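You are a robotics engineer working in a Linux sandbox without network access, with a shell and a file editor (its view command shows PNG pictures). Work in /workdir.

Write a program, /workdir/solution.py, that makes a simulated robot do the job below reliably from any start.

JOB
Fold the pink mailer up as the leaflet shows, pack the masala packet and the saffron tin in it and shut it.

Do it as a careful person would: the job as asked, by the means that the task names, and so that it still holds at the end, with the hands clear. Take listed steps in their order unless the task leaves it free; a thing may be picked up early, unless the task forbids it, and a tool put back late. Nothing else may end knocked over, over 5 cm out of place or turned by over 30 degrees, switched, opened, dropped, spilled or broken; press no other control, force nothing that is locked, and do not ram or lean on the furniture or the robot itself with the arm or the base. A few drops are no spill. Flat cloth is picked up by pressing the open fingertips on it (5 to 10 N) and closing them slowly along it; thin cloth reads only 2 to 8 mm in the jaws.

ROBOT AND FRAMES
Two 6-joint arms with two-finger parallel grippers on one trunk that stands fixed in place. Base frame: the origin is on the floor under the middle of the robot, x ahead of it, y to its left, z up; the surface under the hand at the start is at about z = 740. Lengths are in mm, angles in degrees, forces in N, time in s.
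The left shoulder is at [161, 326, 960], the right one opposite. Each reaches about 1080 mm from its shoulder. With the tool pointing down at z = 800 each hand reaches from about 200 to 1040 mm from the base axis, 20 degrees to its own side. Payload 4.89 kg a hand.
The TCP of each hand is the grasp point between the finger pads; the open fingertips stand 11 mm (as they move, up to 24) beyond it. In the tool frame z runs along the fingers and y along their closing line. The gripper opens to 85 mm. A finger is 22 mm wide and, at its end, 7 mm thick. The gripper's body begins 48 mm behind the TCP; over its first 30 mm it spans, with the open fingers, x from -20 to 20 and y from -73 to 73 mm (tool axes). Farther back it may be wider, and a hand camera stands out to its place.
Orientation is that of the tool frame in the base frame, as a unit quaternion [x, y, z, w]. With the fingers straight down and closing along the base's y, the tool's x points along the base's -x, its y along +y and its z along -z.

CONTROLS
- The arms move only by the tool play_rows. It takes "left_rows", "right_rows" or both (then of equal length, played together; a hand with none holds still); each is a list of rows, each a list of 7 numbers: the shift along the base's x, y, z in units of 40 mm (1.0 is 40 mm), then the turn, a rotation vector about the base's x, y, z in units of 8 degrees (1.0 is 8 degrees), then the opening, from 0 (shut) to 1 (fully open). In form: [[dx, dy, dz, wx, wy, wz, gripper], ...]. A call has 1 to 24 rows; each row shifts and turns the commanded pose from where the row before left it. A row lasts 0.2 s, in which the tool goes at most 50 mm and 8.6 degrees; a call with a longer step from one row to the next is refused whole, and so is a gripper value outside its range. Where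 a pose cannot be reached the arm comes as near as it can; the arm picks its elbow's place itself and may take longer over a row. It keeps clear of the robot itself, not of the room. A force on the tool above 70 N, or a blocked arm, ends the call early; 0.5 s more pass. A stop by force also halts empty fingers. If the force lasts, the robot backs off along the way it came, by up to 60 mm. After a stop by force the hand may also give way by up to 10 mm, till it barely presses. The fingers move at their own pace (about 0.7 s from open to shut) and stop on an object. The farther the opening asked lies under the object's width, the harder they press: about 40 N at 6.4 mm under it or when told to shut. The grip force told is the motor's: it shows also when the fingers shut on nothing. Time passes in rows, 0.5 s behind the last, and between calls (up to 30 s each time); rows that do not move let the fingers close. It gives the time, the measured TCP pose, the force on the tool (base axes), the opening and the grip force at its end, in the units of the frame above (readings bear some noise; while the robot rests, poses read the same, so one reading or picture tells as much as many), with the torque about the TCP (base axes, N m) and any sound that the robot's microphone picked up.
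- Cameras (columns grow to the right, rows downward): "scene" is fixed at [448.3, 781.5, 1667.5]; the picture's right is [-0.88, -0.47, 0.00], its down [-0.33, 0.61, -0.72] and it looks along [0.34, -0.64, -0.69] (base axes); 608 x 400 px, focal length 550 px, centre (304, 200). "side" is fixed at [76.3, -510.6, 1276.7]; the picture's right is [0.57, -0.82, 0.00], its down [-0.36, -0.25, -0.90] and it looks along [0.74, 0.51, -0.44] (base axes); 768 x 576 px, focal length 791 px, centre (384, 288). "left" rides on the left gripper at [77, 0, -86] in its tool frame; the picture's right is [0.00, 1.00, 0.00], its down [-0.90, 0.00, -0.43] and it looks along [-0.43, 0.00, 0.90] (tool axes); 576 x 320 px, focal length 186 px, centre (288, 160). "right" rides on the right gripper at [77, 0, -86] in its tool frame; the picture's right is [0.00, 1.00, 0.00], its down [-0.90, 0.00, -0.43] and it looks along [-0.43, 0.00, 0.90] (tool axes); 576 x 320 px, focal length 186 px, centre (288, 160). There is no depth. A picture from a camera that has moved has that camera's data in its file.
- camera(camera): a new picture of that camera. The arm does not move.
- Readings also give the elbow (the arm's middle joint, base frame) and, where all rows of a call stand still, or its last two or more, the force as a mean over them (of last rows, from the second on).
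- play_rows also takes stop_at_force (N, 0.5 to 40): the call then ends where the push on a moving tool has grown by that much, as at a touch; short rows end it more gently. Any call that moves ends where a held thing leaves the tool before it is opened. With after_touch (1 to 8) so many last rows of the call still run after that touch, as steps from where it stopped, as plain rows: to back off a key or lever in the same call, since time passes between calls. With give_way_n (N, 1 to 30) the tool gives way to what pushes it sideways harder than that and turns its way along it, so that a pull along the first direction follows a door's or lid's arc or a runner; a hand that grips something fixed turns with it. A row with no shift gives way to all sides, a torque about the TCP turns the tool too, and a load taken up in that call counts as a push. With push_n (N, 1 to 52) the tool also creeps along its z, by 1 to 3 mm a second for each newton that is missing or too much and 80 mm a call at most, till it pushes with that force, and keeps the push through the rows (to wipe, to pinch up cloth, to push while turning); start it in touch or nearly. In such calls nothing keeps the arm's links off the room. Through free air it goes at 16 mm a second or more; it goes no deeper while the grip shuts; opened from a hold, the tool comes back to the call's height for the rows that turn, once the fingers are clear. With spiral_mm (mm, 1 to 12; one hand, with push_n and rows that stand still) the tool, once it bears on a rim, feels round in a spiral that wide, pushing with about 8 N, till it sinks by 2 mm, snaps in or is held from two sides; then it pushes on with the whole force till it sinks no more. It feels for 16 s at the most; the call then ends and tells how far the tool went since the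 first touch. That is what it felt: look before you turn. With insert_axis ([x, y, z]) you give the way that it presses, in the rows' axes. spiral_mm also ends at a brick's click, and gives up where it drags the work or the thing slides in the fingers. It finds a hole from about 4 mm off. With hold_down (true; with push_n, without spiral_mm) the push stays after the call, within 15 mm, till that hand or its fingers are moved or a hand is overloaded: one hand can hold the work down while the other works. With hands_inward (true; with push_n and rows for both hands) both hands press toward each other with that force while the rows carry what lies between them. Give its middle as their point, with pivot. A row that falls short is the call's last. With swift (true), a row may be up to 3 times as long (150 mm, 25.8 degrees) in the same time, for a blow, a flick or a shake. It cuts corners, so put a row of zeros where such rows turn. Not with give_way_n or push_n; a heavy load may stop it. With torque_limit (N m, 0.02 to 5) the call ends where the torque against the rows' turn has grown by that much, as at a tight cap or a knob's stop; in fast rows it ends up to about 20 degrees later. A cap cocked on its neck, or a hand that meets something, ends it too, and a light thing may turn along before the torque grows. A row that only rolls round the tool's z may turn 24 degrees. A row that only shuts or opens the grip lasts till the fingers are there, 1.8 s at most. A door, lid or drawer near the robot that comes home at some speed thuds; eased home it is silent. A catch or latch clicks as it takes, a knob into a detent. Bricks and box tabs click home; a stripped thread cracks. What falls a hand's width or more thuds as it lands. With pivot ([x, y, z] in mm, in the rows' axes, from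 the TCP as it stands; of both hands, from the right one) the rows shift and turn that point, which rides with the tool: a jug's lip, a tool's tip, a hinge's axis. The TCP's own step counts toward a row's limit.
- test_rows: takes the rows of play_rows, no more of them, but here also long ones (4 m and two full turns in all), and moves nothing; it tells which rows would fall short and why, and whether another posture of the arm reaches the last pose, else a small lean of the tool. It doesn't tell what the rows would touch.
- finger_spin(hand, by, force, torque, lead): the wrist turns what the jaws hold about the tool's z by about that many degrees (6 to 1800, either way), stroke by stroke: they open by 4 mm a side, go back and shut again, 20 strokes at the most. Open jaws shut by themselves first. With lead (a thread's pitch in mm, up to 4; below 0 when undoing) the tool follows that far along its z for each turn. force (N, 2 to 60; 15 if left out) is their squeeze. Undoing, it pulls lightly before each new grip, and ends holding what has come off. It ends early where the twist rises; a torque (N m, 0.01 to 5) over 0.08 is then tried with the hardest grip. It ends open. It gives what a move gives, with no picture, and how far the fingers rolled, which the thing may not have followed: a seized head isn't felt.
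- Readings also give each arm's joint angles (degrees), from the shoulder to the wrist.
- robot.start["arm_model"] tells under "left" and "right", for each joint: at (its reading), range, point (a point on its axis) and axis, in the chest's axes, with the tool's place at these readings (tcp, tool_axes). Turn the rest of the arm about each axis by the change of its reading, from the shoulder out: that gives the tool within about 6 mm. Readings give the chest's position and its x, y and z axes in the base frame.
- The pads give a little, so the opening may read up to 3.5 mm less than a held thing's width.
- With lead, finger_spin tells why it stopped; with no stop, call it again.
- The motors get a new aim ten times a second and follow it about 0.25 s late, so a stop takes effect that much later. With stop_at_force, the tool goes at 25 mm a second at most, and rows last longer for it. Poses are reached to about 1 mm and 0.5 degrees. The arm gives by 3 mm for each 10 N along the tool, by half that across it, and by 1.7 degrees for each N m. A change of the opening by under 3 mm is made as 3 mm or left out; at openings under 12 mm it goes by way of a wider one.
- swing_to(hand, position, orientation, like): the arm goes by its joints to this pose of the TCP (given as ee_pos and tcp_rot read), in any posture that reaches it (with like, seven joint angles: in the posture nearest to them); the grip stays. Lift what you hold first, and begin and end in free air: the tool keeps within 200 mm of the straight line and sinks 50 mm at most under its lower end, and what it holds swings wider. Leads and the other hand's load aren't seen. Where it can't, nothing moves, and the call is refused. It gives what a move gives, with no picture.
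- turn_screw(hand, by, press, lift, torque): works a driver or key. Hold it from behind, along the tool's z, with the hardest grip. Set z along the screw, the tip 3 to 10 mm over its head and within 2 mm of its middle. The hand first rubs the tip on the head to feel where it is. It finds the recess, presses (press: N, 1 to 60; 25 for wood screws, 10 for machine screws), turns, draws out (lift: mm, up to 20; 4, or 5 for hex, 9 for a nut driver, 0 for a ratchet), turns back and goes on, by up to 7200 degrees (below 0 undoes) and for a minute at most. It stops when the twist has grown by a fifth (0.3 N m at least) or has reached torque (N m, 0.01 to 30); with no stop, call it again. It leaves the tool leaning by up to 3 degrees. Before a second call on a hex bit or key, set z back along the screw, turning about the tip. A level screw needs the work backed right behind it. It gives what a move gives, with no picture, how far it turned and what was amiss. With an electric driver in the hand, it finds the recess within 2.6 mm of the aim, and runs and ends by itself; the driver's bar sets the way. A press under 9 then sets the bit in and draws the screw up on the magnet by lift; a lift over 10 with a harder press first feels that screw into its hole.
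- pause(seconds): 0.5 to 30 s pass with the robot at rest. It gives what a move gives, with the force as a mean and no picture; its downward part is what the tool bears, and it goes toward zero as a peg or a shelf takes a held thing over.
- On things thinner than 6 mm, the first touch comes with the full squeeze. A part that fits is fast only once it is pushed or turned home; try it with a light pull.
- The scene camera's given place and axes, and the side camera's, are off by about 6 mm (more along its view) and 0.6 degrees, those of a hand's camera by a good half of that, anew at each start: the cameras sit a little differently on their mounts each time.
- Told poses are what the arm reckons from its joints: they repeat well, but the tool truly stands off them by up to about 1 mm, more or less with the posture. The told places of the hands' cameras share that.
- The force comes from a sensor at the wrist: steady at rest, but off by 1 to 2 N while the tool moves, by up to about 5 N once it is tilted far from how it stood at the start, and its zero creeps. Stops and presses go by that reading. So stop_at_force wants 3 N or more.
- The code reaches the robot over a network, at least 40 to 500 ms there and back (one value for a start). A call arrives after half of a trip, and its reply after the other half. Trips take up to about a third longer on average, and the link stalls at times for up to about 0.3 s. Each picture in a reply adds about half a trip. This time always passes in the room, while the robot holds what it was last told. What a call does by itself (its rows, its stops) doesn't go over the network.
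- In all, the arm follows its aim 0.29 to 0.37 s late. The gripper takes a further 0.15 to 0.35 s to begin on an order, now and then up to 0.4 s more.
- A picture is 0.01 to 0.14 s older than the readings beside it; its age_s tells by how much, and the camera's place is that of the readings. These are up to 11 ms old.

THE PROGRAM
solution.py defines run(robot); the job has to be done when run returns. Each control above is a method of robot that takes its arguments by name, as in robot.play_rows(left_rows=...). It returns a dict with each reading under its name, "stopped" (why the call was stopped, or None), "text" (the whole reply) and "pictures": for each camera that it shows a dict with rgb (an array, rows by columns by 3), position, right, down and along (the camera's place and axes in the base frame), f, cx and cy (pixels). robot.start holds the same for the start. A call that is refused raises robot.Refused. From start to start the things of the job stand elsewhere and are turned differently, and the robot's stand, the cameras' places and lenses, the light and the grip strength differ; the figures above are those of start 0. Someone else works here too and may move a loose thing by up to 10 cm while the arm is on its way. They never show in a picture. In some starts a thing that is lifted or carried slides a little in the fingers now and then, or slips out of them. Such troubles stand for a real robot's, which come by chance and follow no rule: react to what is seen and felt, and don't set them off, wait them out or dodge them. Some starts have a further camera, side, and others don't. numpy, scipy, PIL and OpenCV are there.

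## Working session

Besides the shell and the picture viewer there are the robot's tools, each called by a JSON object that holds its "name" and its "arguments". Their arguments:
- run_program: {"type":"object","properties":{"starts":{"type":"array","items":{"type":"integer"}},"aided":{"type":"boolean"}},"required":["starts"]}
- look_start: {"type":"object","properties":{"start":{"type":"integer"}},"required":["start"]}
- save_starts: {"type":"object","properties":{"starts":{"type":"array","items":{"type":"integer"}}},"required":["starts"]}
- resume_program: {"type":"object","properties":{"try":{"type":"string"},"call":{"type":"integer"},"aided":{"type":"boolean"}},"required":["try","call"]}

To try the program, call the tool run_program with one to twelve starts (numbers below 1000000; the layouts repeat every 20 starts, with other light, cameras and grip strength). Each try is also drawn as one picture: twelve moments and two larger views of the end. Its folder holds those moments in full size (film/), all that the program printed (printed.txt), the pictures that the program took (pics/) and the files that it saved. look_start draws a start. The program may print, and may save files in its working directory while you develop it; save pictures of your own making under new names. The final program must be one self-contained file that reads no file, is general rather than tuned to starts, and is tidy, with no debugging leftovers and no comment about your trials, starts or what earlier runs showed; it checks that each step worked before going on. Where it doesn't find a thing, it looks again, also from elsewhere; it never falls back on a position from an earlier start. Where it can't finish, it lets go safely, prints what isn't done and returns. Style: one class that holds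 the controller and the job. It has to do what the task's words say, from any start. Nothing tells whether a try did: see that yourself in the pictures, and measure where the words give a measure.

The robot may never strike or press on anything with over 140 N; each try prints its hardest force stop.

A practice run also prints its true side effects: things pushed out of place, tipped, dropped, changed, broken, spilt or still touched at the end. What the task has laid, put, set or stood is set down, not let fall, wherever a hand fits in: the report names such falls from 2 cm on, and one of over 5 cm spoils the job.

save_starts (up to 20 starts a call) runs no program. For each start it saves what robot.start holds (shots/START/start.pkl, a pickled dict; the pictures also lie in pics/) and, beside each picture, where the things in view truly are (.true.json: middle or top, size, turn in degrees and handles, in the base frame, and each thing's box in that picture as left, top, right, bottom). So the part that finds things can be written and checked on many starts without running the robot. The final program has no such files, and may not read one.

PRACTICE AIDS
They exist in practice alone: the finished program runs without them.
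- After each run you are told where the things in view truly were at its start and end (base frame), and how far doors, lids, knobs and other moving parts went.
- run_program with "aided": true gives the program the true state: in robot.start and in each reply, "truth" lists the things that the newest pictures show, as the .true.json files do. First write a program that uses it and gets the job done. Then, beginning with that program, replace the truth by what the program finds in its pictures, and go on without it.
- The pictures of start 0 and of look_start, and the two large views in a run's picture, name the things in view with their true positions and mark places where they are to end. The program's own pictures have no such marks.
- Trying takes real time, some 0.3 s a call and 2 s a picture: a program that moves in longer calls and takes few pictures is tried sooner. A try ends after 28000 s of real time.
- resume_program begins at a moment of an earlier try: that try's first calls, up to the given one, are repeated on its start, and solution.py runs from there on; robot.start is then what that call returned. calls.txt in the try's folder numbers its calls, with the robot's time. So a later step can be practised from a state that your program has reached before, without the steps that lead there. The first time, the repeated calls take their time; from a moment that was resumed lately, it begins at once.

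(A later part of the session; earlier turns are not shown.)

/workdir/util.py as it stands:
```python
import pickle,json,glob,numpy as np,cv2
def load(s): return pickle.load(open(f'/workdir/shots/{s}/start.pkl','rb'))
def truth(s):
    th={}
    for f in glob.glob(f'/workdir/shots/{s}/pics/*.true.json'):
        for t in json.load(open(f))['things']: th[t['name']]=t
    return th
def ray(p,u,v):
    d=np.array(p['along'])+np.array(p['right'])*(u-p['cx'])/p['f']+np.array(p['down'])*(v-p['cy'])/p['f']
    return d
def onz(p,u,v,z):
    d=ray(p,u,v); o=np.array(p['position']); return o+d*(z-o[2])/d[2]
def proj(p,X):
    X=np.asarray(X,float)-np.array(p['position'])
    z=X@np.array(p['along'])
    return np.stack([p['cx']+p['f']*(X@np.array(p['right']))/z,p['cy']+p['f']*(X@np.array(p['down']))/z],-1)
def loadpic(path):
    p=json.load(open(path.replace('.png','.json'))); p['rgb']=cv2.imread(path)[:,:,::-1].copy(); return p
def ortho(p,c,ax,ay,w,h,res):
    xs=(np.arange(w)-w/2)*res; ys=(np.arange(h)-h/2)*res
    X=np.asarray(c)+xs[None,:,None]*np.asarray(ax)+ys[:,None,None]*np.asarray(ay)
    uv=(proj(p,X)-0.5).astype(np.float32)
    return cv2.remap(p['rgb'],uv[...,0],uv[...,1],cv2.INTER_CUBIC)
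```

```bash
cd /workdir; ls -R runs/002_start0 | head -80; head -c 7000 runs/002_start0/printed.txt; cat runs/002_start0/calls.txt | cut -c1-200
```

```text
runs/002_start0:
calls.txt
film
film.png
hello.txt
pics
printed.txt
solution.py

runs/002_start0/film:
00_0s.png
01_5s.png
02_5s.png
03_11s.png
04_11s.png
05_16s.png
06_16s.png
07_24s.png
08_24s.png
09_25s.png
10_25s.png
11_25s.png

runs/002_start0/pics:
000_left.json
000_left.png
000_right.json
000_right.png
000_scene.json
000_scene.png
000_side.json
000_side.png
002_right.json
002_right.png
005_right.json
005_right.png
007_right.json
007_right.png
010_right.json
010_right.png
012_right.json
012_right.png
014_right.json
014_right.png
016_right.json
016_right.png
019_right.json
019_right.png
021_right.json
021_right.png
023_right.json
023_right.png
026_side.json
026_side.png
027_scene.json
027_scene.png
/workdir/runs/002_start0 ['.link', 'solution.py', 'printed.txt', 'pics'] True
[{"name": "pink mailer", "centre": [784.0, -75.0, 741.0], "size": [176.0, 108.0, 3.0], "yaw": 28.0, "tilt": 0, "foot_top_z": [740.0, 743.0]}, {"name": "masala packet", "centre": [1009.0, 354.0, 749.0], "size": [88.0, 50.0, 19.0], "yaw": 14.0, "tilt": 0, "foot_top_z": [740.0, 759.0]}, {"name": "pink mailer inside", "top": [782.0, -71.0, 743.0], "size": [132.0, 81.0], "yaw": 28.0}, {"name": "saffron tin", "centre": [863.0, -256.0, 749.0], "size": [50.0, 50.0, 19.0], "yaw": -104.0, "tilt": 0, "foot_top_z": [740.0, 759.0]}, {"name": "pink mailer left inner wall", "centre": [615.0, -166.0, 741.0], "handles": [[594.0, -178.0, 741.0]], "moves": "turns", "axis": [-0.48, 0.88, 0.0], "pivot": [643.0, -151.0, 741.0], "now": -0.0, "shut_open": [90.0, 0.0]}, {"name": "pink mailer left wall top", "centre": [646.0, -150.0, 741.0], "moves": "turns", "axis":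 [-0.48, 0.88, 0.0], "pivot": [649.0, -148.0, 741.0], "now": -0.0, "shut_open": [90.0, 0.0]}, {"name": "pink mailer left front ear", "centre": [729.0, -202.0, 741.0], "handles": [[711.0, -207.0, 741.0]], "moves": "turns", "axis": [-0.48, 0.88, 0.0], "pivot": [751.0, -192.0, 741.0], "now": -0.0, "shut_open": [90.0, 0.0]}, {"name": "pink mailer left outer wall", "centre": [678.0, -132.0, 741.0], "moves": "turns", "axis": [-0.48, 0.88, 0.0], "pivot": [706.0, -117.0, 741.0], "now": -0.0, "shut_open": [90.0, 0.0]}, {"name": "pink mailer left back ear", "centre": [648.0, -52.0, 741.0], "handles": [[634.0, -64.0, 741.0]], "moves": "turns", "axis": [-0.48, 0.88, 0.0], "pivot": [668.0, -39.0, 741.0], "now": 0.0, "shut_open": [90.0, 0.0]}, {"name": "pink mailer front wall", "centre": [825.0, -151.0, 741.0], "moves": "turns", "axis": [-0.88, -0.48, 0.0], "pivot": [810.0, -122.0, 741.0], "now": 0.0, "shut_open": [90.0, 0.0]}, {"name": "pink mailer left lid wing", "centre": [614.0, 28.0, 741.0], "handles": [[588.0, 25.0, 741.0]], "moves": "turns", "axis": [-0.48, 0.88, 0.0], "pivot": [635.0, 38.0, 741.0], "now": 0.0, "shut_open": [90.0, 0.0]}, {"name": "pink mailer back wall", "centre": [743.0, 1.0, 741.0], "moves": "turns", "axis": [0.88, 0.48, 0.0], "pivot": [758.0, -27.0, 741.0], "now": -0.0, "shut_open": [90.0, 0.0]}]
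['Refused', 'start']
t: 2.4
left_ee_pos: [413.7, 602.7, 1045.3]
left_tcp_rot: [0.0, 1.0, 0.0, 0.0]
left_force: [0.0, 0.6, -0.4]
left_torque: [-0.08, 0.0, -0.01]
left_gripper_width: 85.2
left_finger_force: 0.0
left_joint angles: [-47.0, -14.7, 0.0, 117.0, 102.3, 90.0, -47.0]
left_elbow: [-8.1, 336.0, 1370.9]
right_ee_pos: [786.2, -110.6, 957.4]
right_tcp_rot: [-0.002, 0.98, 0.001, -0.199]
right_force: [0.0, 0.3, 0.5]
right_torque: [-0.05, -0.02, 0.02]
right_gripper_width: 85.2
right_finger_force: 0.0
right_joint angles: [11.8, 68.8, 0.0, 5.6, 52.0, 85.3, 10.7]
right_elbow: [447.0, -332.0, 1113.0]
right hand out of reach, approached as far as the arm can: row 7 (row 7: joint 3 at its end (1 is at the shoulder); short by 19.0 mm and 2.0 degrees)
right joints allow a turn about the tool's z of: [160.0, -180.0]
chest position: [-0.1, 0.0, 960.0]
chest axes: [[1.0, 0.0001, 0.0002], [-0.0001, 1.0, 0.0], [-0.0002, 0.0, 1.0]] []
t: 5.3
left_ee_pos: [413.9, 602.6, 1045.3]
left_tcp_rot: [0.0, 1.0, 0.0, 0.0]
left_force: [-0.3, 0.1, 0.0]
left_torque: [-0.01, -0.06, 0.0]
left_gripper_width: 85.2
left_finger_force: 0.0
left_joint angles: [-47.0, -14.7, 0.0, 117.0, 102.3, 90.0, -46.9]
left_elbow: [-8.1, 336.0, 1370.9]
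right_ee_pos: [800.7, -100.9, 849.3]
right_tcp_rot: [0.003, 0.996, -0.001, -0.088]
right_force: [0.3, -0.1, 0.0]
right_torque: [-0.01, 0.04, 0.01]
right_gripper_width: 85.2
right_finger_force: 0.0
right_joint angles: [13.1, 56.7, 0.0, 46.5, 93.2, 87.8, 13.3]
right_elbow: [403.9, -332.8, 1194.1]
right joints allow a turn about the tool's z of: [160.0, -180.0]
chest position: [-0.1, 0.0, 960.0]
chest axes: [[1.0, 0.0, 0.0001], [0.0, 1.0, 0.0], [-0.0001, 0.0, 1.0]] []
t: 8.3
left_ee_pos: [413.9, 602.7, 1045.3]
left_tcp_rot: [0.0, 1.0, 0.0, 0.0]
left_force: [-0.2, 0.3, -0.2]
left_torque: [-0.03, -0.04, -0.02]
left_gripper_width: 85.2
left_finger_force: 0.1
left_joint angles: [-47.0, -14.7, 0.0, 117.0, 102.3, 90.0, -46.9]
left_elbow: [-8.1, 336.0, 1370.9]
right_ee_pos: [900.1, -49.3, 950.9]
right_tcp_rot: [0.0, 0.94, 0.0, 0.341]
right_force: [0.5, -0.5, -0.1]
right_torque: [0.0, 0.0, 0.04]
right_gripper_width: 85.2
right_finger_force: 0.0
right_joint angles: [18.5, 50.7, 0.0, 62.6, 151.7, 101.8, 14.4]
right_elbow: [370.1, -308.9, 1229.2]
right joints allow a turn about the tool's z of: [160.0, -190.0]
chest position: [-0.0, 0.0, 960.0]
chest axes: [[1.0, 0.0, 0.0], [0.0, 1.0, 0.0], [0.0, 0.0, 1.0]] []
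t: 11.1
left_ee_pos: [414.1, 602.5, 1045.3]
left_tcp_rot: [0.0, 1.0, 0.0, 0.0]
left_force: [-0.2, 1.1, -0.6]
left_torque: [-0.16, -0.01, 0.0]
left_gripper_width: 85.2
left_finger_force: 0.0
left_joint angles: [-46.9, -14.7, 0.0, 117.0, 102.3, 90.0, -46.9]
left_elbow: [-8.1, 336.0, 1370.9]
right_ee_pos: [1052.6, -165.5, 949.5]
right_tcp_rot: [-0.001, 0.96, 0.0, 0.281]
right_force: [0.5, 0.0, -0.1]
right_torque: [-0.03, 0.04, 0.01]
right_gripper_width: 85.2
right_finger_force: 0.1
right_joint angles: [7.9, 79.0, 0.0, 2.4, 113.7, 94.3, 6.6]
right_elbow: [471.9, -355.9, 1041.0]
right hand out of reach, approached as far as the arm can: row 6 (row 6: joint 3 at its end (1 is at the shoulder); short by 23.0 mm and 1.0 degrees)
right joints allow a turn about the tool's z of: [160.0, -180.0]
chest position: [-0.0, 0.0, 960.0]
chest axes: [[1.0, -0.0001, 0.0], [0.0001, 1.0, 0.0], [0.0, 0.0, 1.0]] []
t: 12.7
left_ee_pos: [413.9, 602.6, 1045.3]
left_tcp_rot: [0.0, 1.0, 0.0, 0.0]
left_force: [-0.4, 1.1, -0.3]
left_torque: [-0.17, -0.05, -0.01]
left_gripper_width: 85.2
left_finger_force: 0.0
left_joint angles: [-47.0, -14.7, 0.0, 117.0, 102.3, 90.0, -46.9]
left_elbow: [-8.1, 336.0, 1370.9]
right_ee_pos: [1052.5, -163.9, 949.4]
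right_tcp_rot: [-0.001, 0.96, 0.0, 0.281]
right_force: [0.4, -0.7, -0.2]
right_torque: [0.05, 0.01, 0.06]
right_gripper_width: 85.2
right_finger_force: 0.1
right_joint angles: [8.0, 79.6, 0.0, 1.1, 113.1, 94.4, 6.7]
right_elbow: [473.1, -355.1, 1037.1]
right hand out of reach, approached as far as the arm can: row 1 (row 1: joint 3 at its end (1 is at the shoulder); short by 26.0 mm and 1.0 degrees)
right joints allow a turn about the tool's z of: [160.0, -180.0]
chest position: [-0.0, 0.0, 960.0]
chest axes: [[1.0, 0.0, 0.0], [0.0, 1.0, 0.0], [0.0, 0.0, 1.0]] []
t: 14.3
left_ee_pos: [414.0, 602.6, 1045.3]
left_tcp_rot: [0.0, 1.0, 0.0, 0.0]
left_force: [-0.4, 0.8, -0.3]
left_torque: [-0.12, -0.05, -0.01]
left_gripper_width: 85.2
left_finger_force: 0.0
left_joint angles: [-47.0, -14.7, 0.0, 117.0, 102.3, 90.0, -46.9]
left_elbow: [-8.1, 336.0, 1370.9]
right_ee_pos: [1052.2, -161.9, 949.5]
right_tcp_rot: [-0.001, 0.96, -0.001, 0.282]
right_force: [0.5, -0.5, -0.5]
right_torque: [0.04, -0.02, 0.04]
right_gripper_width: 85.2
right_finger_force: 0.1
right1 2.4 s play_rows
2 2.7 s camera
3 5.3 s play_rows
4 5.6 s camera
5 8.3 s play_rows
6 8.6 s camera
7 11.1 s play_rows
8 11.4 s camera
9 12.7 s play_rows
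10 13.0 s camera
11 14.3 s play_rows
12 14.6 s camera
13 15.9 s play_rows
14 16.2 s camera
15 17.5 s play_rows
16 17.9 s camera
17 19.1 s play_rows
18 19.4 s camera
19 20.8 s play_rows
20 21.1 s camera
21 23.8 s play_rows
22 24.1 s camera
23 24.6 s camera
```

View /workdir/runs/002_start0/film.png

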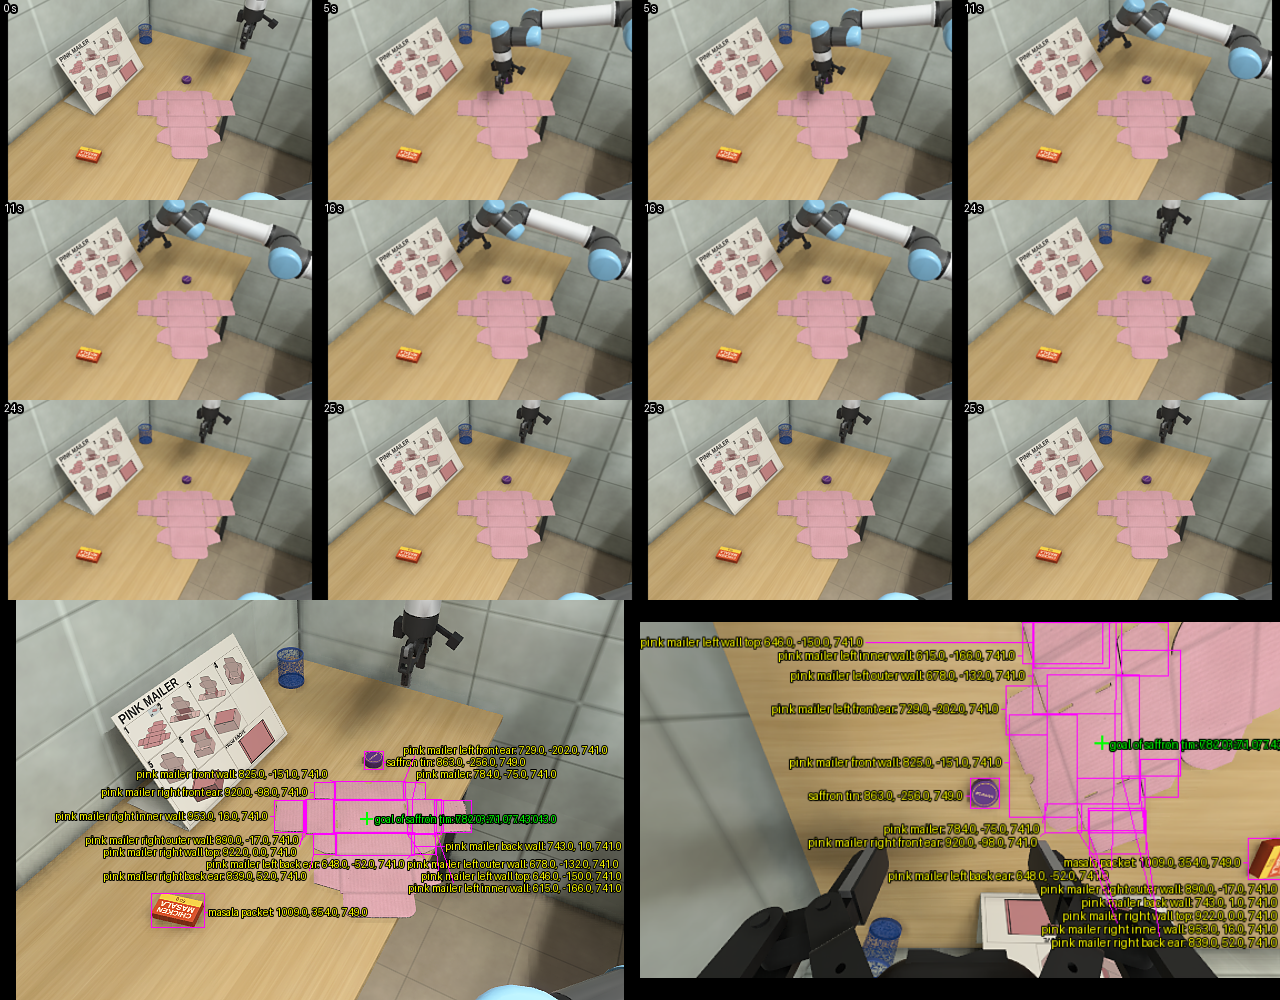

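```bash
cd /workdir; python3 -c "
from util import *
d='runs/002_start0/pics/'
ims=[cv2.resize(cv2.imread(d+n+'_right.png')[::-1,::-1],None,fx=1.6,fy=1.6,interpolation=cv2.INTER_CUBIC) for n in ['002','005','007','010','019','023']]
cv2.imwrite('v/a.png',np.vstack([np.hstack(ims[i*2:i*2+2]) for i in range(3)]))
"
```

```text
(no output)
```

View /workdir/v/a.png

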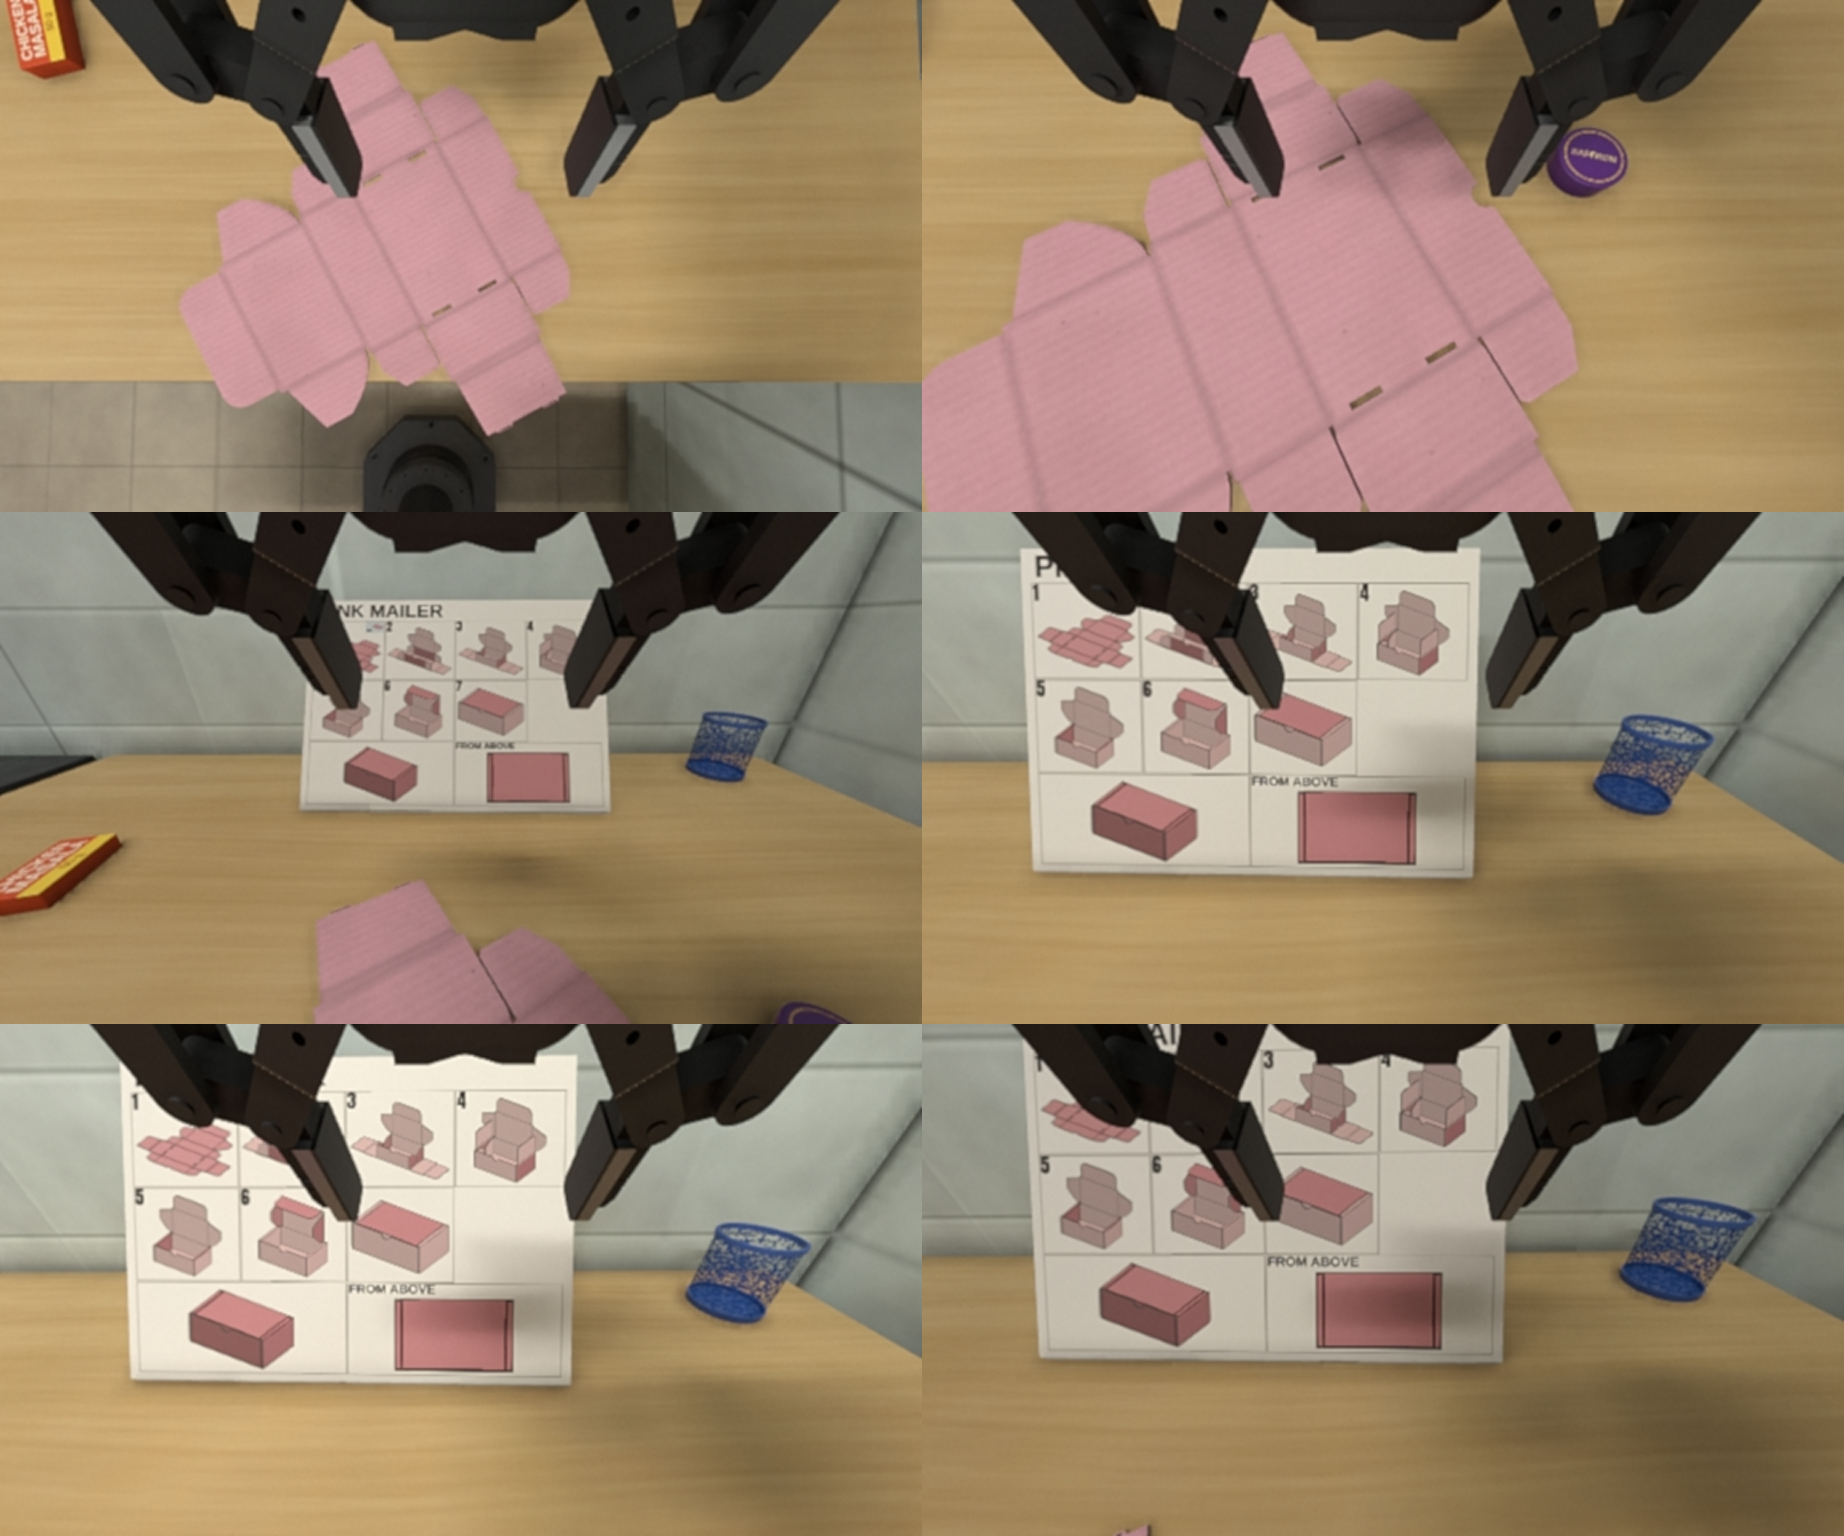

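```bash
cd /workdir; python3 -c "
from util import *
d='runs/002_start0/pics/'
im=cv2.imread(d+'026_side.png')[70:320,400:720]
cv2.imwrite('v/a.png',cv2.resize(im,None,fx=5,fy=5,interpolation=cv2.INTER_CUBIC))
a=np.radians(28.4); ex=np.array([np.cos(a),np.sin(a),0]); ey=np.array([-np.sin(a),np.cos(a),0])
ims=[]
for n in ['026_side','002_right']:
    p=loadpic(d+n+'.png')
    c=np.array([784,-75,742.8])+ey*80
    im=ortho(p,c,ex,-ey,1000,1000,0.46)[:,:,::-1].copy()
    for k in range(-200,201,50):
        x=int(500+k/0.46); cv2.line(im,(x,0),(x,10),(0,0,0),1); cv2.putText(im,str(k),(x,25),0,0.5,(0,0,0),1)
    for k in range(-150,301,50):
        y=int(500-(k-80)/0.46); cv2.line(im,(0,y),(10,y),(0,0,0),1); cv2.putText(im,str(k),(12,y),0,0.5,(0,0,0),1)
    ims.append(im)
cv2.imwrite('v/b.png',np.hstack(ims))
"
python3 - <<'E'
import sys; sys.path.insert(0,'/workdir')
from util import *
from collections import defaultdict
acc=defaultdict(lambda: defaultdict(list))
for s in range(20):
    th=truth(s); m=th['pink mailer']
    ax=[]
    a=np.radians(m['yaw']); R=np.array([[np.cos(a),-np.sin(a),0],[np.sin(a),np.cos(a),0],[0,0,1]])
    for k,t in th.items():
        if k.startswith('pink mailer '):
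            for key in ('centre','pivot','top'):
                if key in t: acc[k][key].append((np.array(t[key])-m['centre'])@R)
            if 'handles' in t: acc[k]['h'].append((np.array(t['handles'][0])-m['centre'])@R)
            if 'axis' in t: acc[k]['axis'].append(np.array(t['axis'])@R); acc[k]['so'].append(t['shut_open'])
for k in sorted(acc):
    print(k,{a:np.round(np.mean(b,0),1).tolist() for a,b in acc[k].items()},len(list(acc[k].values())[0]))
E
```

```text
pink mailer back wall {'centre': [-0.0, 86.9, 0.0], 'pivot': [0.1, 54.0, 0.0], 'axis': [1.0, -0.0, 0.0], 'so': [90.0, 0.0]} 13
pink mailer front wall {'centre': [-0.0, -86.1, 0.0], 'pivot': [-0.0, -53.9, 0.0], 'axis': [-1.0, 0.0, 0.0], 'so': [90.0, 0.0]} 17
pink mailer inside {'top': [0.1, 4.0, 2.0]} 20
pink mailer left back ear {'centre': [-108.7, 85.3, 0.0], 'pivot': [-84.9, 87.3, 0.0], 'h': [-126.9, 81.4, 0.0], 'axis': [0.0, 1.0, 0.0], 'so': [90.0, 0.0]} 14
pink mailer left front ear {'centre': [-108.9, -84.9, 0.0], 'pivot': [-85.0, -87.1, 0.0], 'h': [-127.0, -80.9, 0.0], 'axis': [0.0, 1.0, 0.0], 'so': [90.0, 0.0]} 17
pink mailer left inner wall {'centre': [-192.2, 0.4, 0.0], 'pivot': [-160.1, 0.2, 0.0], 'h': [-216.4, 0.3, 0.0], 'axis': [0.0, 1.0, 0.0], 'so': [90.0, 0.0]} 16
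pink mailer left lid wing {'centre': [-100.6, 171.5, 0.0], 'pivot': [-76.9, 169.7, 0.0], 'h': [-124.9, 181.9, 0.0], 'axis': [0.0, 1.0, 0.0], 'so': [90.0, 0.0]} 10
pink mailer left outer wall {'centre': [-120.9, 0.3, 0.0], 'pivot': [-88.2, 0.3, 0.0], 'axis': [0.0, 1.0, 0.0], 'so': [90.0, 0.0]} 17
pink mailer left wall top {'centre': [-156.9, 0.2, 0.0], 'pivot': [-153.2, 0.3, 0.0], 'axis': [0.0, 1.0, 0.0], 'so': [90.0, 0.0]} 16
pink mailer lid {'centre': [0.4, 171.6, 0.0], 'pivot': [0.0, 119.1, 0.0], 'axis': [1.0, -0.0, 0.0], 'so': [90.0, 0.0]} 6
pink mailer right back ear {'centre': [108.9, 84.9, 0.0], 'pivot': [85.0, 87.1, 0.0], 'h': [127.0, 81.0, 0.0], 'axis': [-0.0, -1.0, 0.0], 'so': [90.0, 0.0]} 13
pink mailer right front ear {'centre': [108.6, -85.4, 0.0], 'pivot': [84.8, -87.6, 0.0], 'h': [126.6, -81.6, 0.0], 'axis': [-0.0, -1.0, 0.0], 'so': [90.0, 0.0]} 16
pink mailer right inner wall {'centre': [192.2, -0.5, 0.0], 'pivot': [160.1, -0.4, 0.0], 'h': [216.3, -0.5, 0.0], 'axis': [-0.0, -1.0, 0.0], 'so': [90.0, 0.0]} 15
pink mailer right lid wing {'centre': [101.6, 171.3, 0.0], 'pivot': [77.6, 169.7, 0.0], 'h': [125.7, 181.5, 0.0], 'axis': [-0.0, -1.0, 0.0], 'so': [90.0, 0.0]} 11
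pink mailer right outer wall {'centre': [120.8, -0.4, 0.0], 'pivot': [88.3, -0.2, 0.0], 'axis': [-0.0, -1.0, 0.0], 'so': [90.0, 0.0]} 16
pink mailer right wall top {'centre': [156.7, -0.5, 0.0], 'pivot': [153.2, -0.5, 0.0], 'axis': [-0.0, -1.0, 0.0], 'so': [90.0, 0.0]} 16
pink mailer tuck flap {'centre': [0.4, 252.6, 0.0], 'pivot': [0.3, 223.6, 0.0], 'h': [0.6, 273.6, 0.0], 'axis': [1.0, -0.0, 0.0], 'so': [90.0, 0.0]} 6
```

View /workdir/v/a.png

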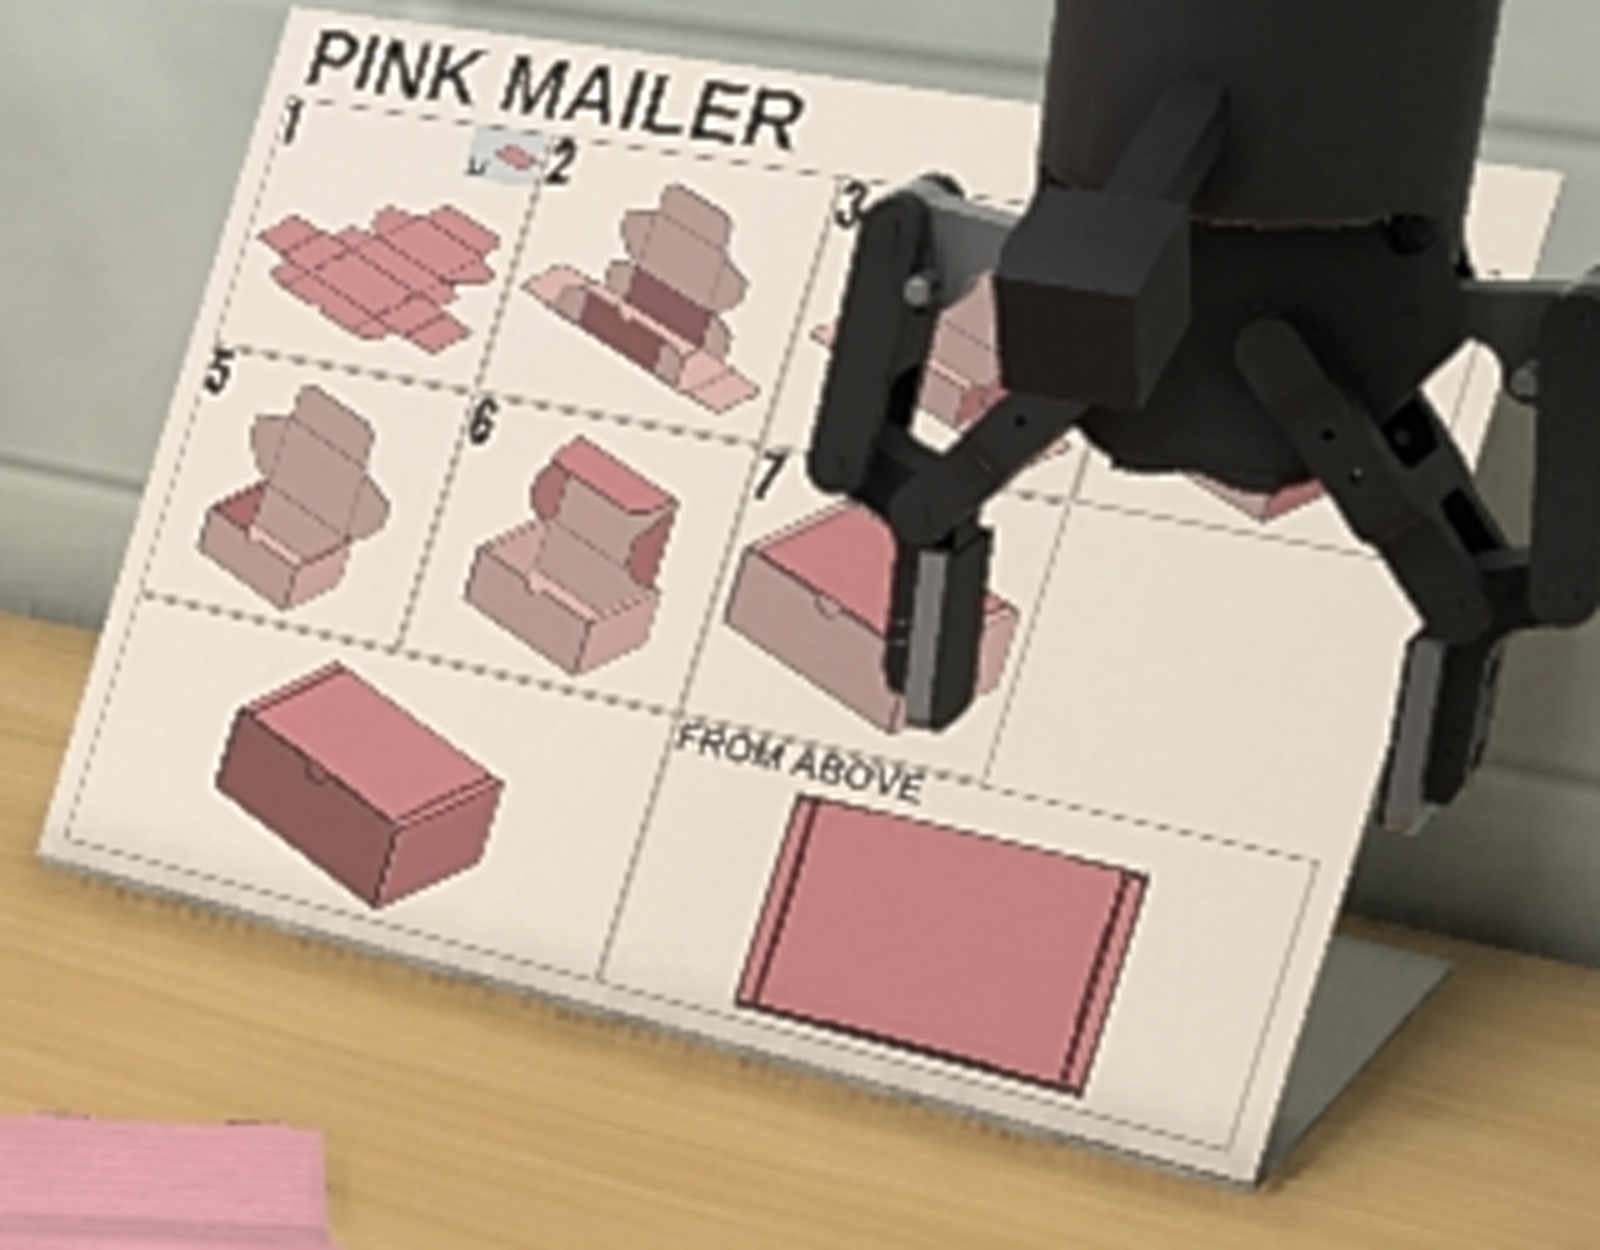

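View /workdir/v/b.png

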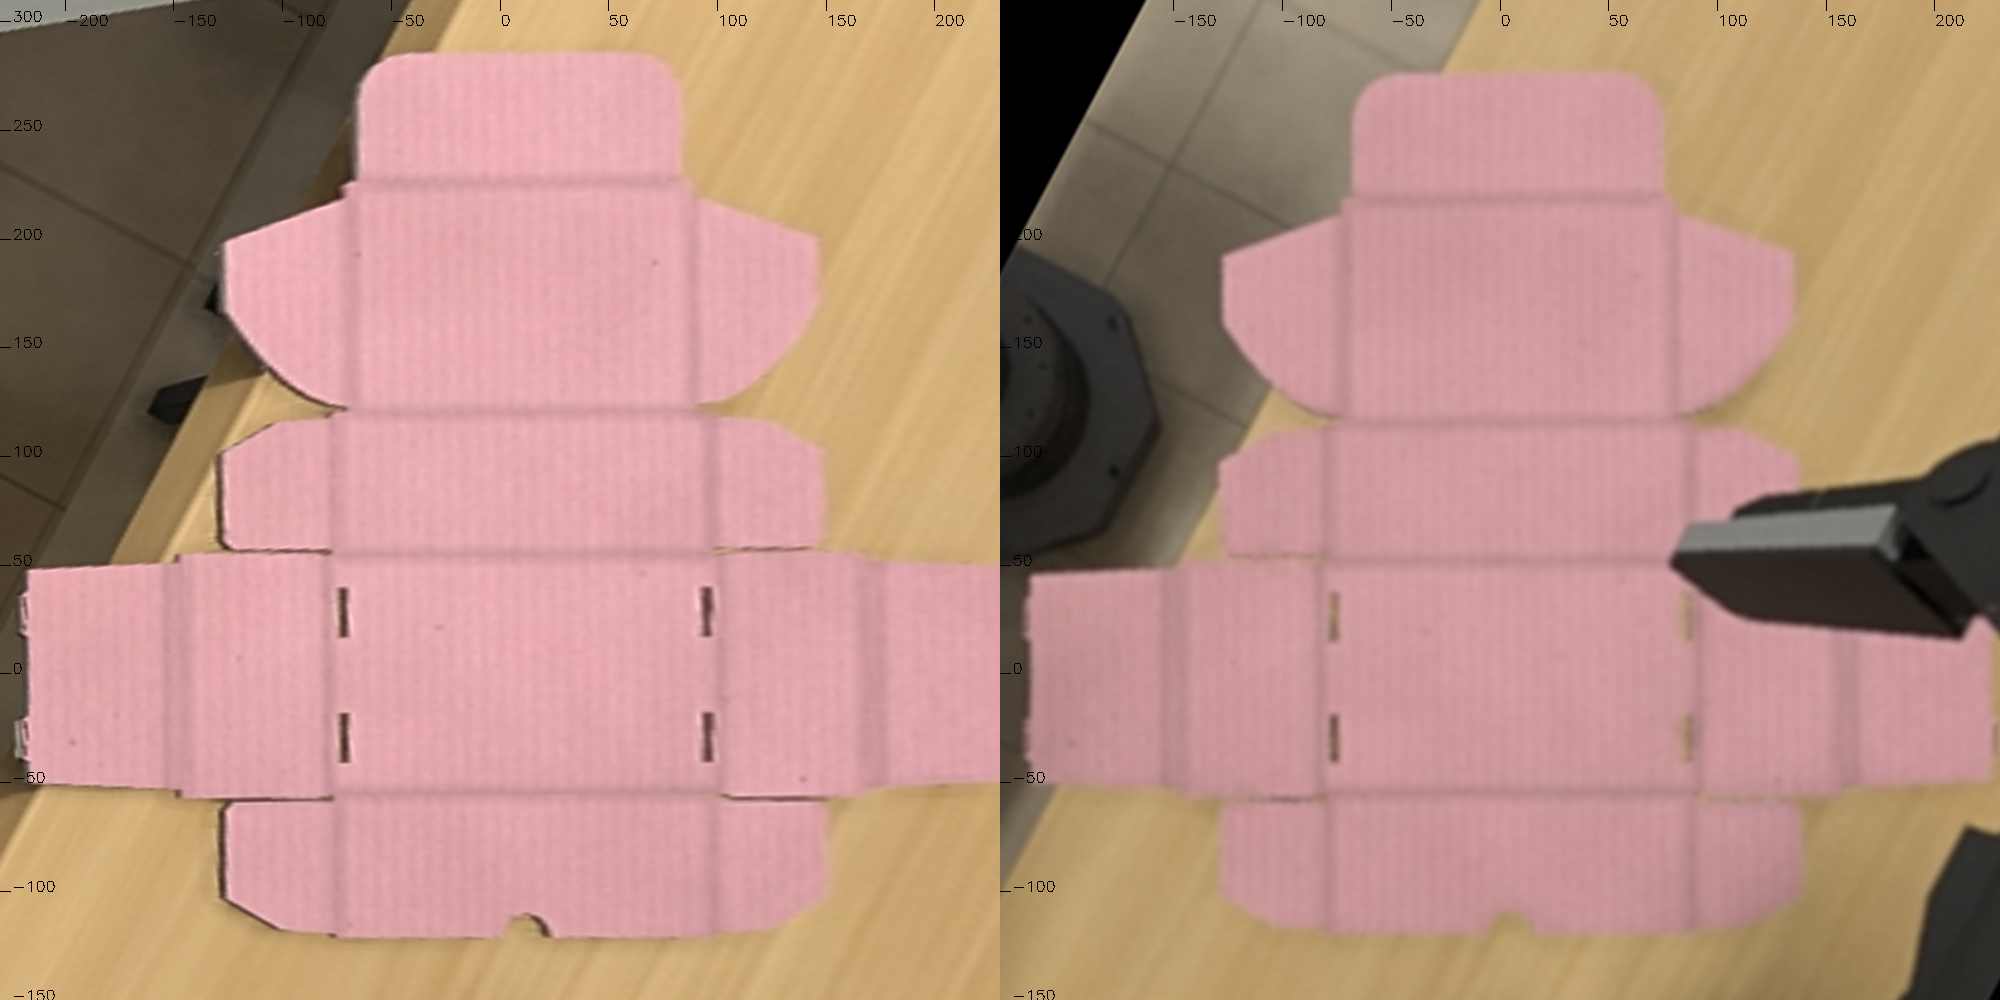

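```bash
cd /workdir
cat > dev.py <<'E'
import numpy as np, json
from scipy.spatial.transform import Rotation as Rot, Slerp
np.set_printoptions(precision=1,suppress=True,linewidth=200)
def unit(v): v=np.asarray(v,float); return v/np.linalg.norm(v)
def frame(z,y):
    z=unit(z); y=np.asarray(y,float); y=unit(y-z*(y@z)); return Rot.from_matrix(np.column_stack([np.cross(y,z),y,z]))
def tipz(w): return -77.5+np.sqrt(57.5**2-(w/2-5.7)**2)+44.5
def sind(a): return np.sin(np.radians(a))
def cosd(a): return np.cos(np.radians(a))
class Dev:
    def __init__(s,robot):
        s.robot=robot; s.r=robot.start; s.n=0
        s.g={h:min(1,s.r[h+'_gripper_width']/85) for h in('left','right')}
        s.cmd={h:s.pose(h) for h in('left','right')}
        s.th={}; s.note(s.r)
    def note(s,r):
        for t in r.get('truth') or []: s.th[t['name']]=t
    def pose(s,h): return np.array(s.r[h+'_ee_pos']),Rot.from_quat(s.r[h+'_tcp_rot'])
    def setframe(s,c,yaw):
        s.c=np.array([c[0],c[1],740.]); s.M=Rot.from_euler('z',yaw,degrees=True)
    def truthframe(s):
        m=s.th['pink mailer']; s.setframe(m['centre'],m['yaw'])
    def W(s,p): return s.c+s.M.apply(p)
    def tip(s,p,z,y,w=0,off=(0,0,0)):
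        "pose whose fingertip middle (+off in tool axes) is at mailer point p"
        R=s.M*frame(z,y); return s.W(p)-R.apply(np.array([0,0,tipz(w)])+off),R,w/85
    def play(s,tag='',**k):
        r=s.robot.play_rows(**k); s.r=r; s.n+=1; s.note(r); s.show(tag); return r
    def show(s,tag=''):
        r=s.r; o=f"{tag} t={r['t']}"
        for h in('left','right'):
            p,R=s.pose(h); tp=p+R.apply([0,0,tipz(r[h+'_gripper_width'])])
            if hasattr(s,'M'): tp=s.M.inv().apply(tp-s.c); f=s.M.inv().apply(r[h+'_force'])
            else: f=np.array(r[h+'_force'])
            o+=f" {h[0].upper()}{tp} F{f} w{r[h+'_gripper_width']:.1f}"
        if r['stopped']: o+=' STOP '+str(r['stopped'])
        known=('t:','left_','right_','chest','left joints allow','right joints allow')
        for l in r['text'].split('\n'):
            if not l.startswith(known): o+=' | '+l
        print(o)
    def go(s,tag='',step=40,turn=8,hold=0,**k):
        paths={h:k.pop(h) for h in('left','right') if h in k}
        paths={h:(p if isinstance(p,list) else [p]) for h,p in paths.items()}
        cur={h:s.pose(h) for h in paths}; rows={h:[] for h in paths}
        for i in range(max(map(len,paths.values()))):
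            seg={}
            for h,P in paths.items():
                p,R,g=P[min(i,len(P)-1)]
                seg[h]=(p-cur[h][0],np.degrees((R*cur[h][1].inv()).as_rotvec()),g); cur[h]=(p,R)
            n=int(max(max(1,np.ceil(np.linalg.norm(d)/step),np.ceil(np.linalg.norm(w)/turn)) for d,w,g in seg.values()))
            for h,(d,w,g) in seg.items():
                rows[h]+=[[float(x) for x in(*(d/40/n),*(w/8/n),g)]]*n; s.g[h]=g
        for h in rows: rows[h]+=[[0,0,0,0,0,0,float(s.g[h])]]*hold
        N=len(next(iter(rows.values())))
        for i in range(0,N,24):
            r=s.play(tag,**{h+'_rows':rows[h][i:i+24] for h in rows},**k)
            if r['stopped']: break
        return r
    def rel(s,h,d,n=1,tag='',g=None,hold=0,**k):
        d=s.M.apply(d)/40/n
        if g is not None: s.g[h]=g
        return s.play(tag,**{h+'_rows':[[*map(float,d),0,0,0,float(s.g[h])]]*n+[[0,0,0,0,0,0,float(s.g[h])]]*hold},**k)
    def look(s,cam='side',tag=''):
        r=s.robot.camera(camera=cam); s.note(r)
        o=[]
        for t in r.get('truth') or []:
            if 'now' in t: o.append(''.join(w[0] for w in t['name'].split()[2:]).upper()+f"={t['now']:.0f}")
            elif t['name']=='pink mailer': o.insert(0,f"{t['centre']} {t['yaw']} tilt {t['tilt']}")
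        print('  LOOK',cam,tag,' '.join(o)); return r
E
cat > solution.py <<'E'
import sys; sys.path.insert(0,'/workdir')
from dev import *
def run(robot):
    d=Dev(robot); d.truthframe()
    DN=[0,0,-1]
    # holder: left, leaning toward -u ; camera toward -u side
    zl=[sind(25),0,-cosd(25)]
    d.go('pre',left=d.tip([-40,25,60],zl,[0,-1,0]),right=d.tip([40,-135,60],DN,[-1,0,0]))
    d.go('hold',left=d.tip([-40,25,-3],zl,[0,-1,0]),stop_at_force=5,step=4)
    d.rel('left',[0,0,0],4,'push',push_n=15,hold_down=True)
    d.go('r',right=d.tip([40,-135,12],DN,[-1,0,0]))
    d.go('table',right=d.tip([40,-135,-5],DN,[-1,0,0]),stop_at_force=4,step=1)
    d.rel('right',[0,0,0],3,'still')
    d.rel('right',[0,0,0],3,'still')
    d.look('side')
    d.go('up',right=d.tip([40,-135,0.8],DN,[-1,0,0]),hold=2)
    d.rel('right',[0,12,0],20,'edge',stop_at_force=4)
    d.rel('right',[0,0,0],3,'still')
    d.look('side')
    p,R=d.pose('right'); tp=d.M.inv().apply(p+R.apply([0,0,tipz(0)])-d.c)
    L=-54-(tp[1]+11); print('L',L)
    for a in (5,10,20,30,45):
        d.go(f'arc{a}',right=d.tip([40,-54-(L-0.3)*cosd(a)-11,0.8+L*sind(a)*(1 if a<25 else .6)],DN,[-1,0,0]),step=1.5,hold=3)
        d.look('side')
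    for a in (60,90):
        h=25
        d.go(f'push{a}',right=d.tip([40,-54-11-1.5-(64*cosd(a)),h],DN,[-1,0,0]),step=3,hold=3)
        d.look('side')
        d.rel('right',[0,-45,0],5,'back',hold=3)
        d.look('side','released')
    robot.pause(seconds=20); d.look('side','20s')
E
cat > sheet.py <<'E'
import sys,glob,cv2,numpy as np,os,json
from util import *
# usage: sheet.py run cam [cols] [x y z radius] [first last]
run=sys.argv[1]
d=sorted(glob.glob('/workdir/runs/*'))[-1] if run=='last' else glob.glob(f'/workdir/runs/{run}*')[0]
cams=sys.argv[2].split(','); cols=int(sys.argv[3]) if len(sys.argv)>3 else 4
fs=sorted(f for c in cams for f in glob.glob(f'{d}/pics/*_{c}.png'))
if len(sys.argv)>9: fs=[f for f in fs if int(sys.argv[8])<=int(os.path.basename(f).split('_')[0])<=int(sys.argv[9])]
W=min(640,1600//cols); H=W*3//4
ims=[]
for f in fs:
    p=loadpic(f); im=p['rgb'][:,:,::-1]
    if len(sys.argv)>7 and ('side' in f or 'scene' in f):
        X=np.array(list(map(float,sys.argv[4:7]))); c=proj(p,X); r=float(sys.argv[7])*p['f']/np.linalg.norm(X-p['position']); k=W/2/r
        im=cv2.warpAffine(im,np.array([[k,0,W/2-k*c[0]],[0,k,H/2-k*c[1]]]),(W,H),flags=cv2.INTER_CUBIC)
    else:
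        k=min(W/im.shape[1],H/im.shape[0]); t=cv2.resize(im,None,fx=k,fy=k,interpolation=cv2.INTER_AREA); im=np.zeros((H,W,3),np.uint8); im[:t.shape[0],:t.shape[1]]=t[:H,:W]
    im=im.copy(); cv2.putText(im,os.path.basename(f)[:-4],(3,16),0,0.55,(0,0,255),2); ims.append(im)
while len(ims)%cols: ims.append(ims[0]*0)
cv2.imwrite('/workdir/v/s.png',np.vstack([np.hstack(ims[i:i+cols]) for i in range(0,len(ims),cols)]))
print(d,len(fs))
E
```

```text
(no output)
```

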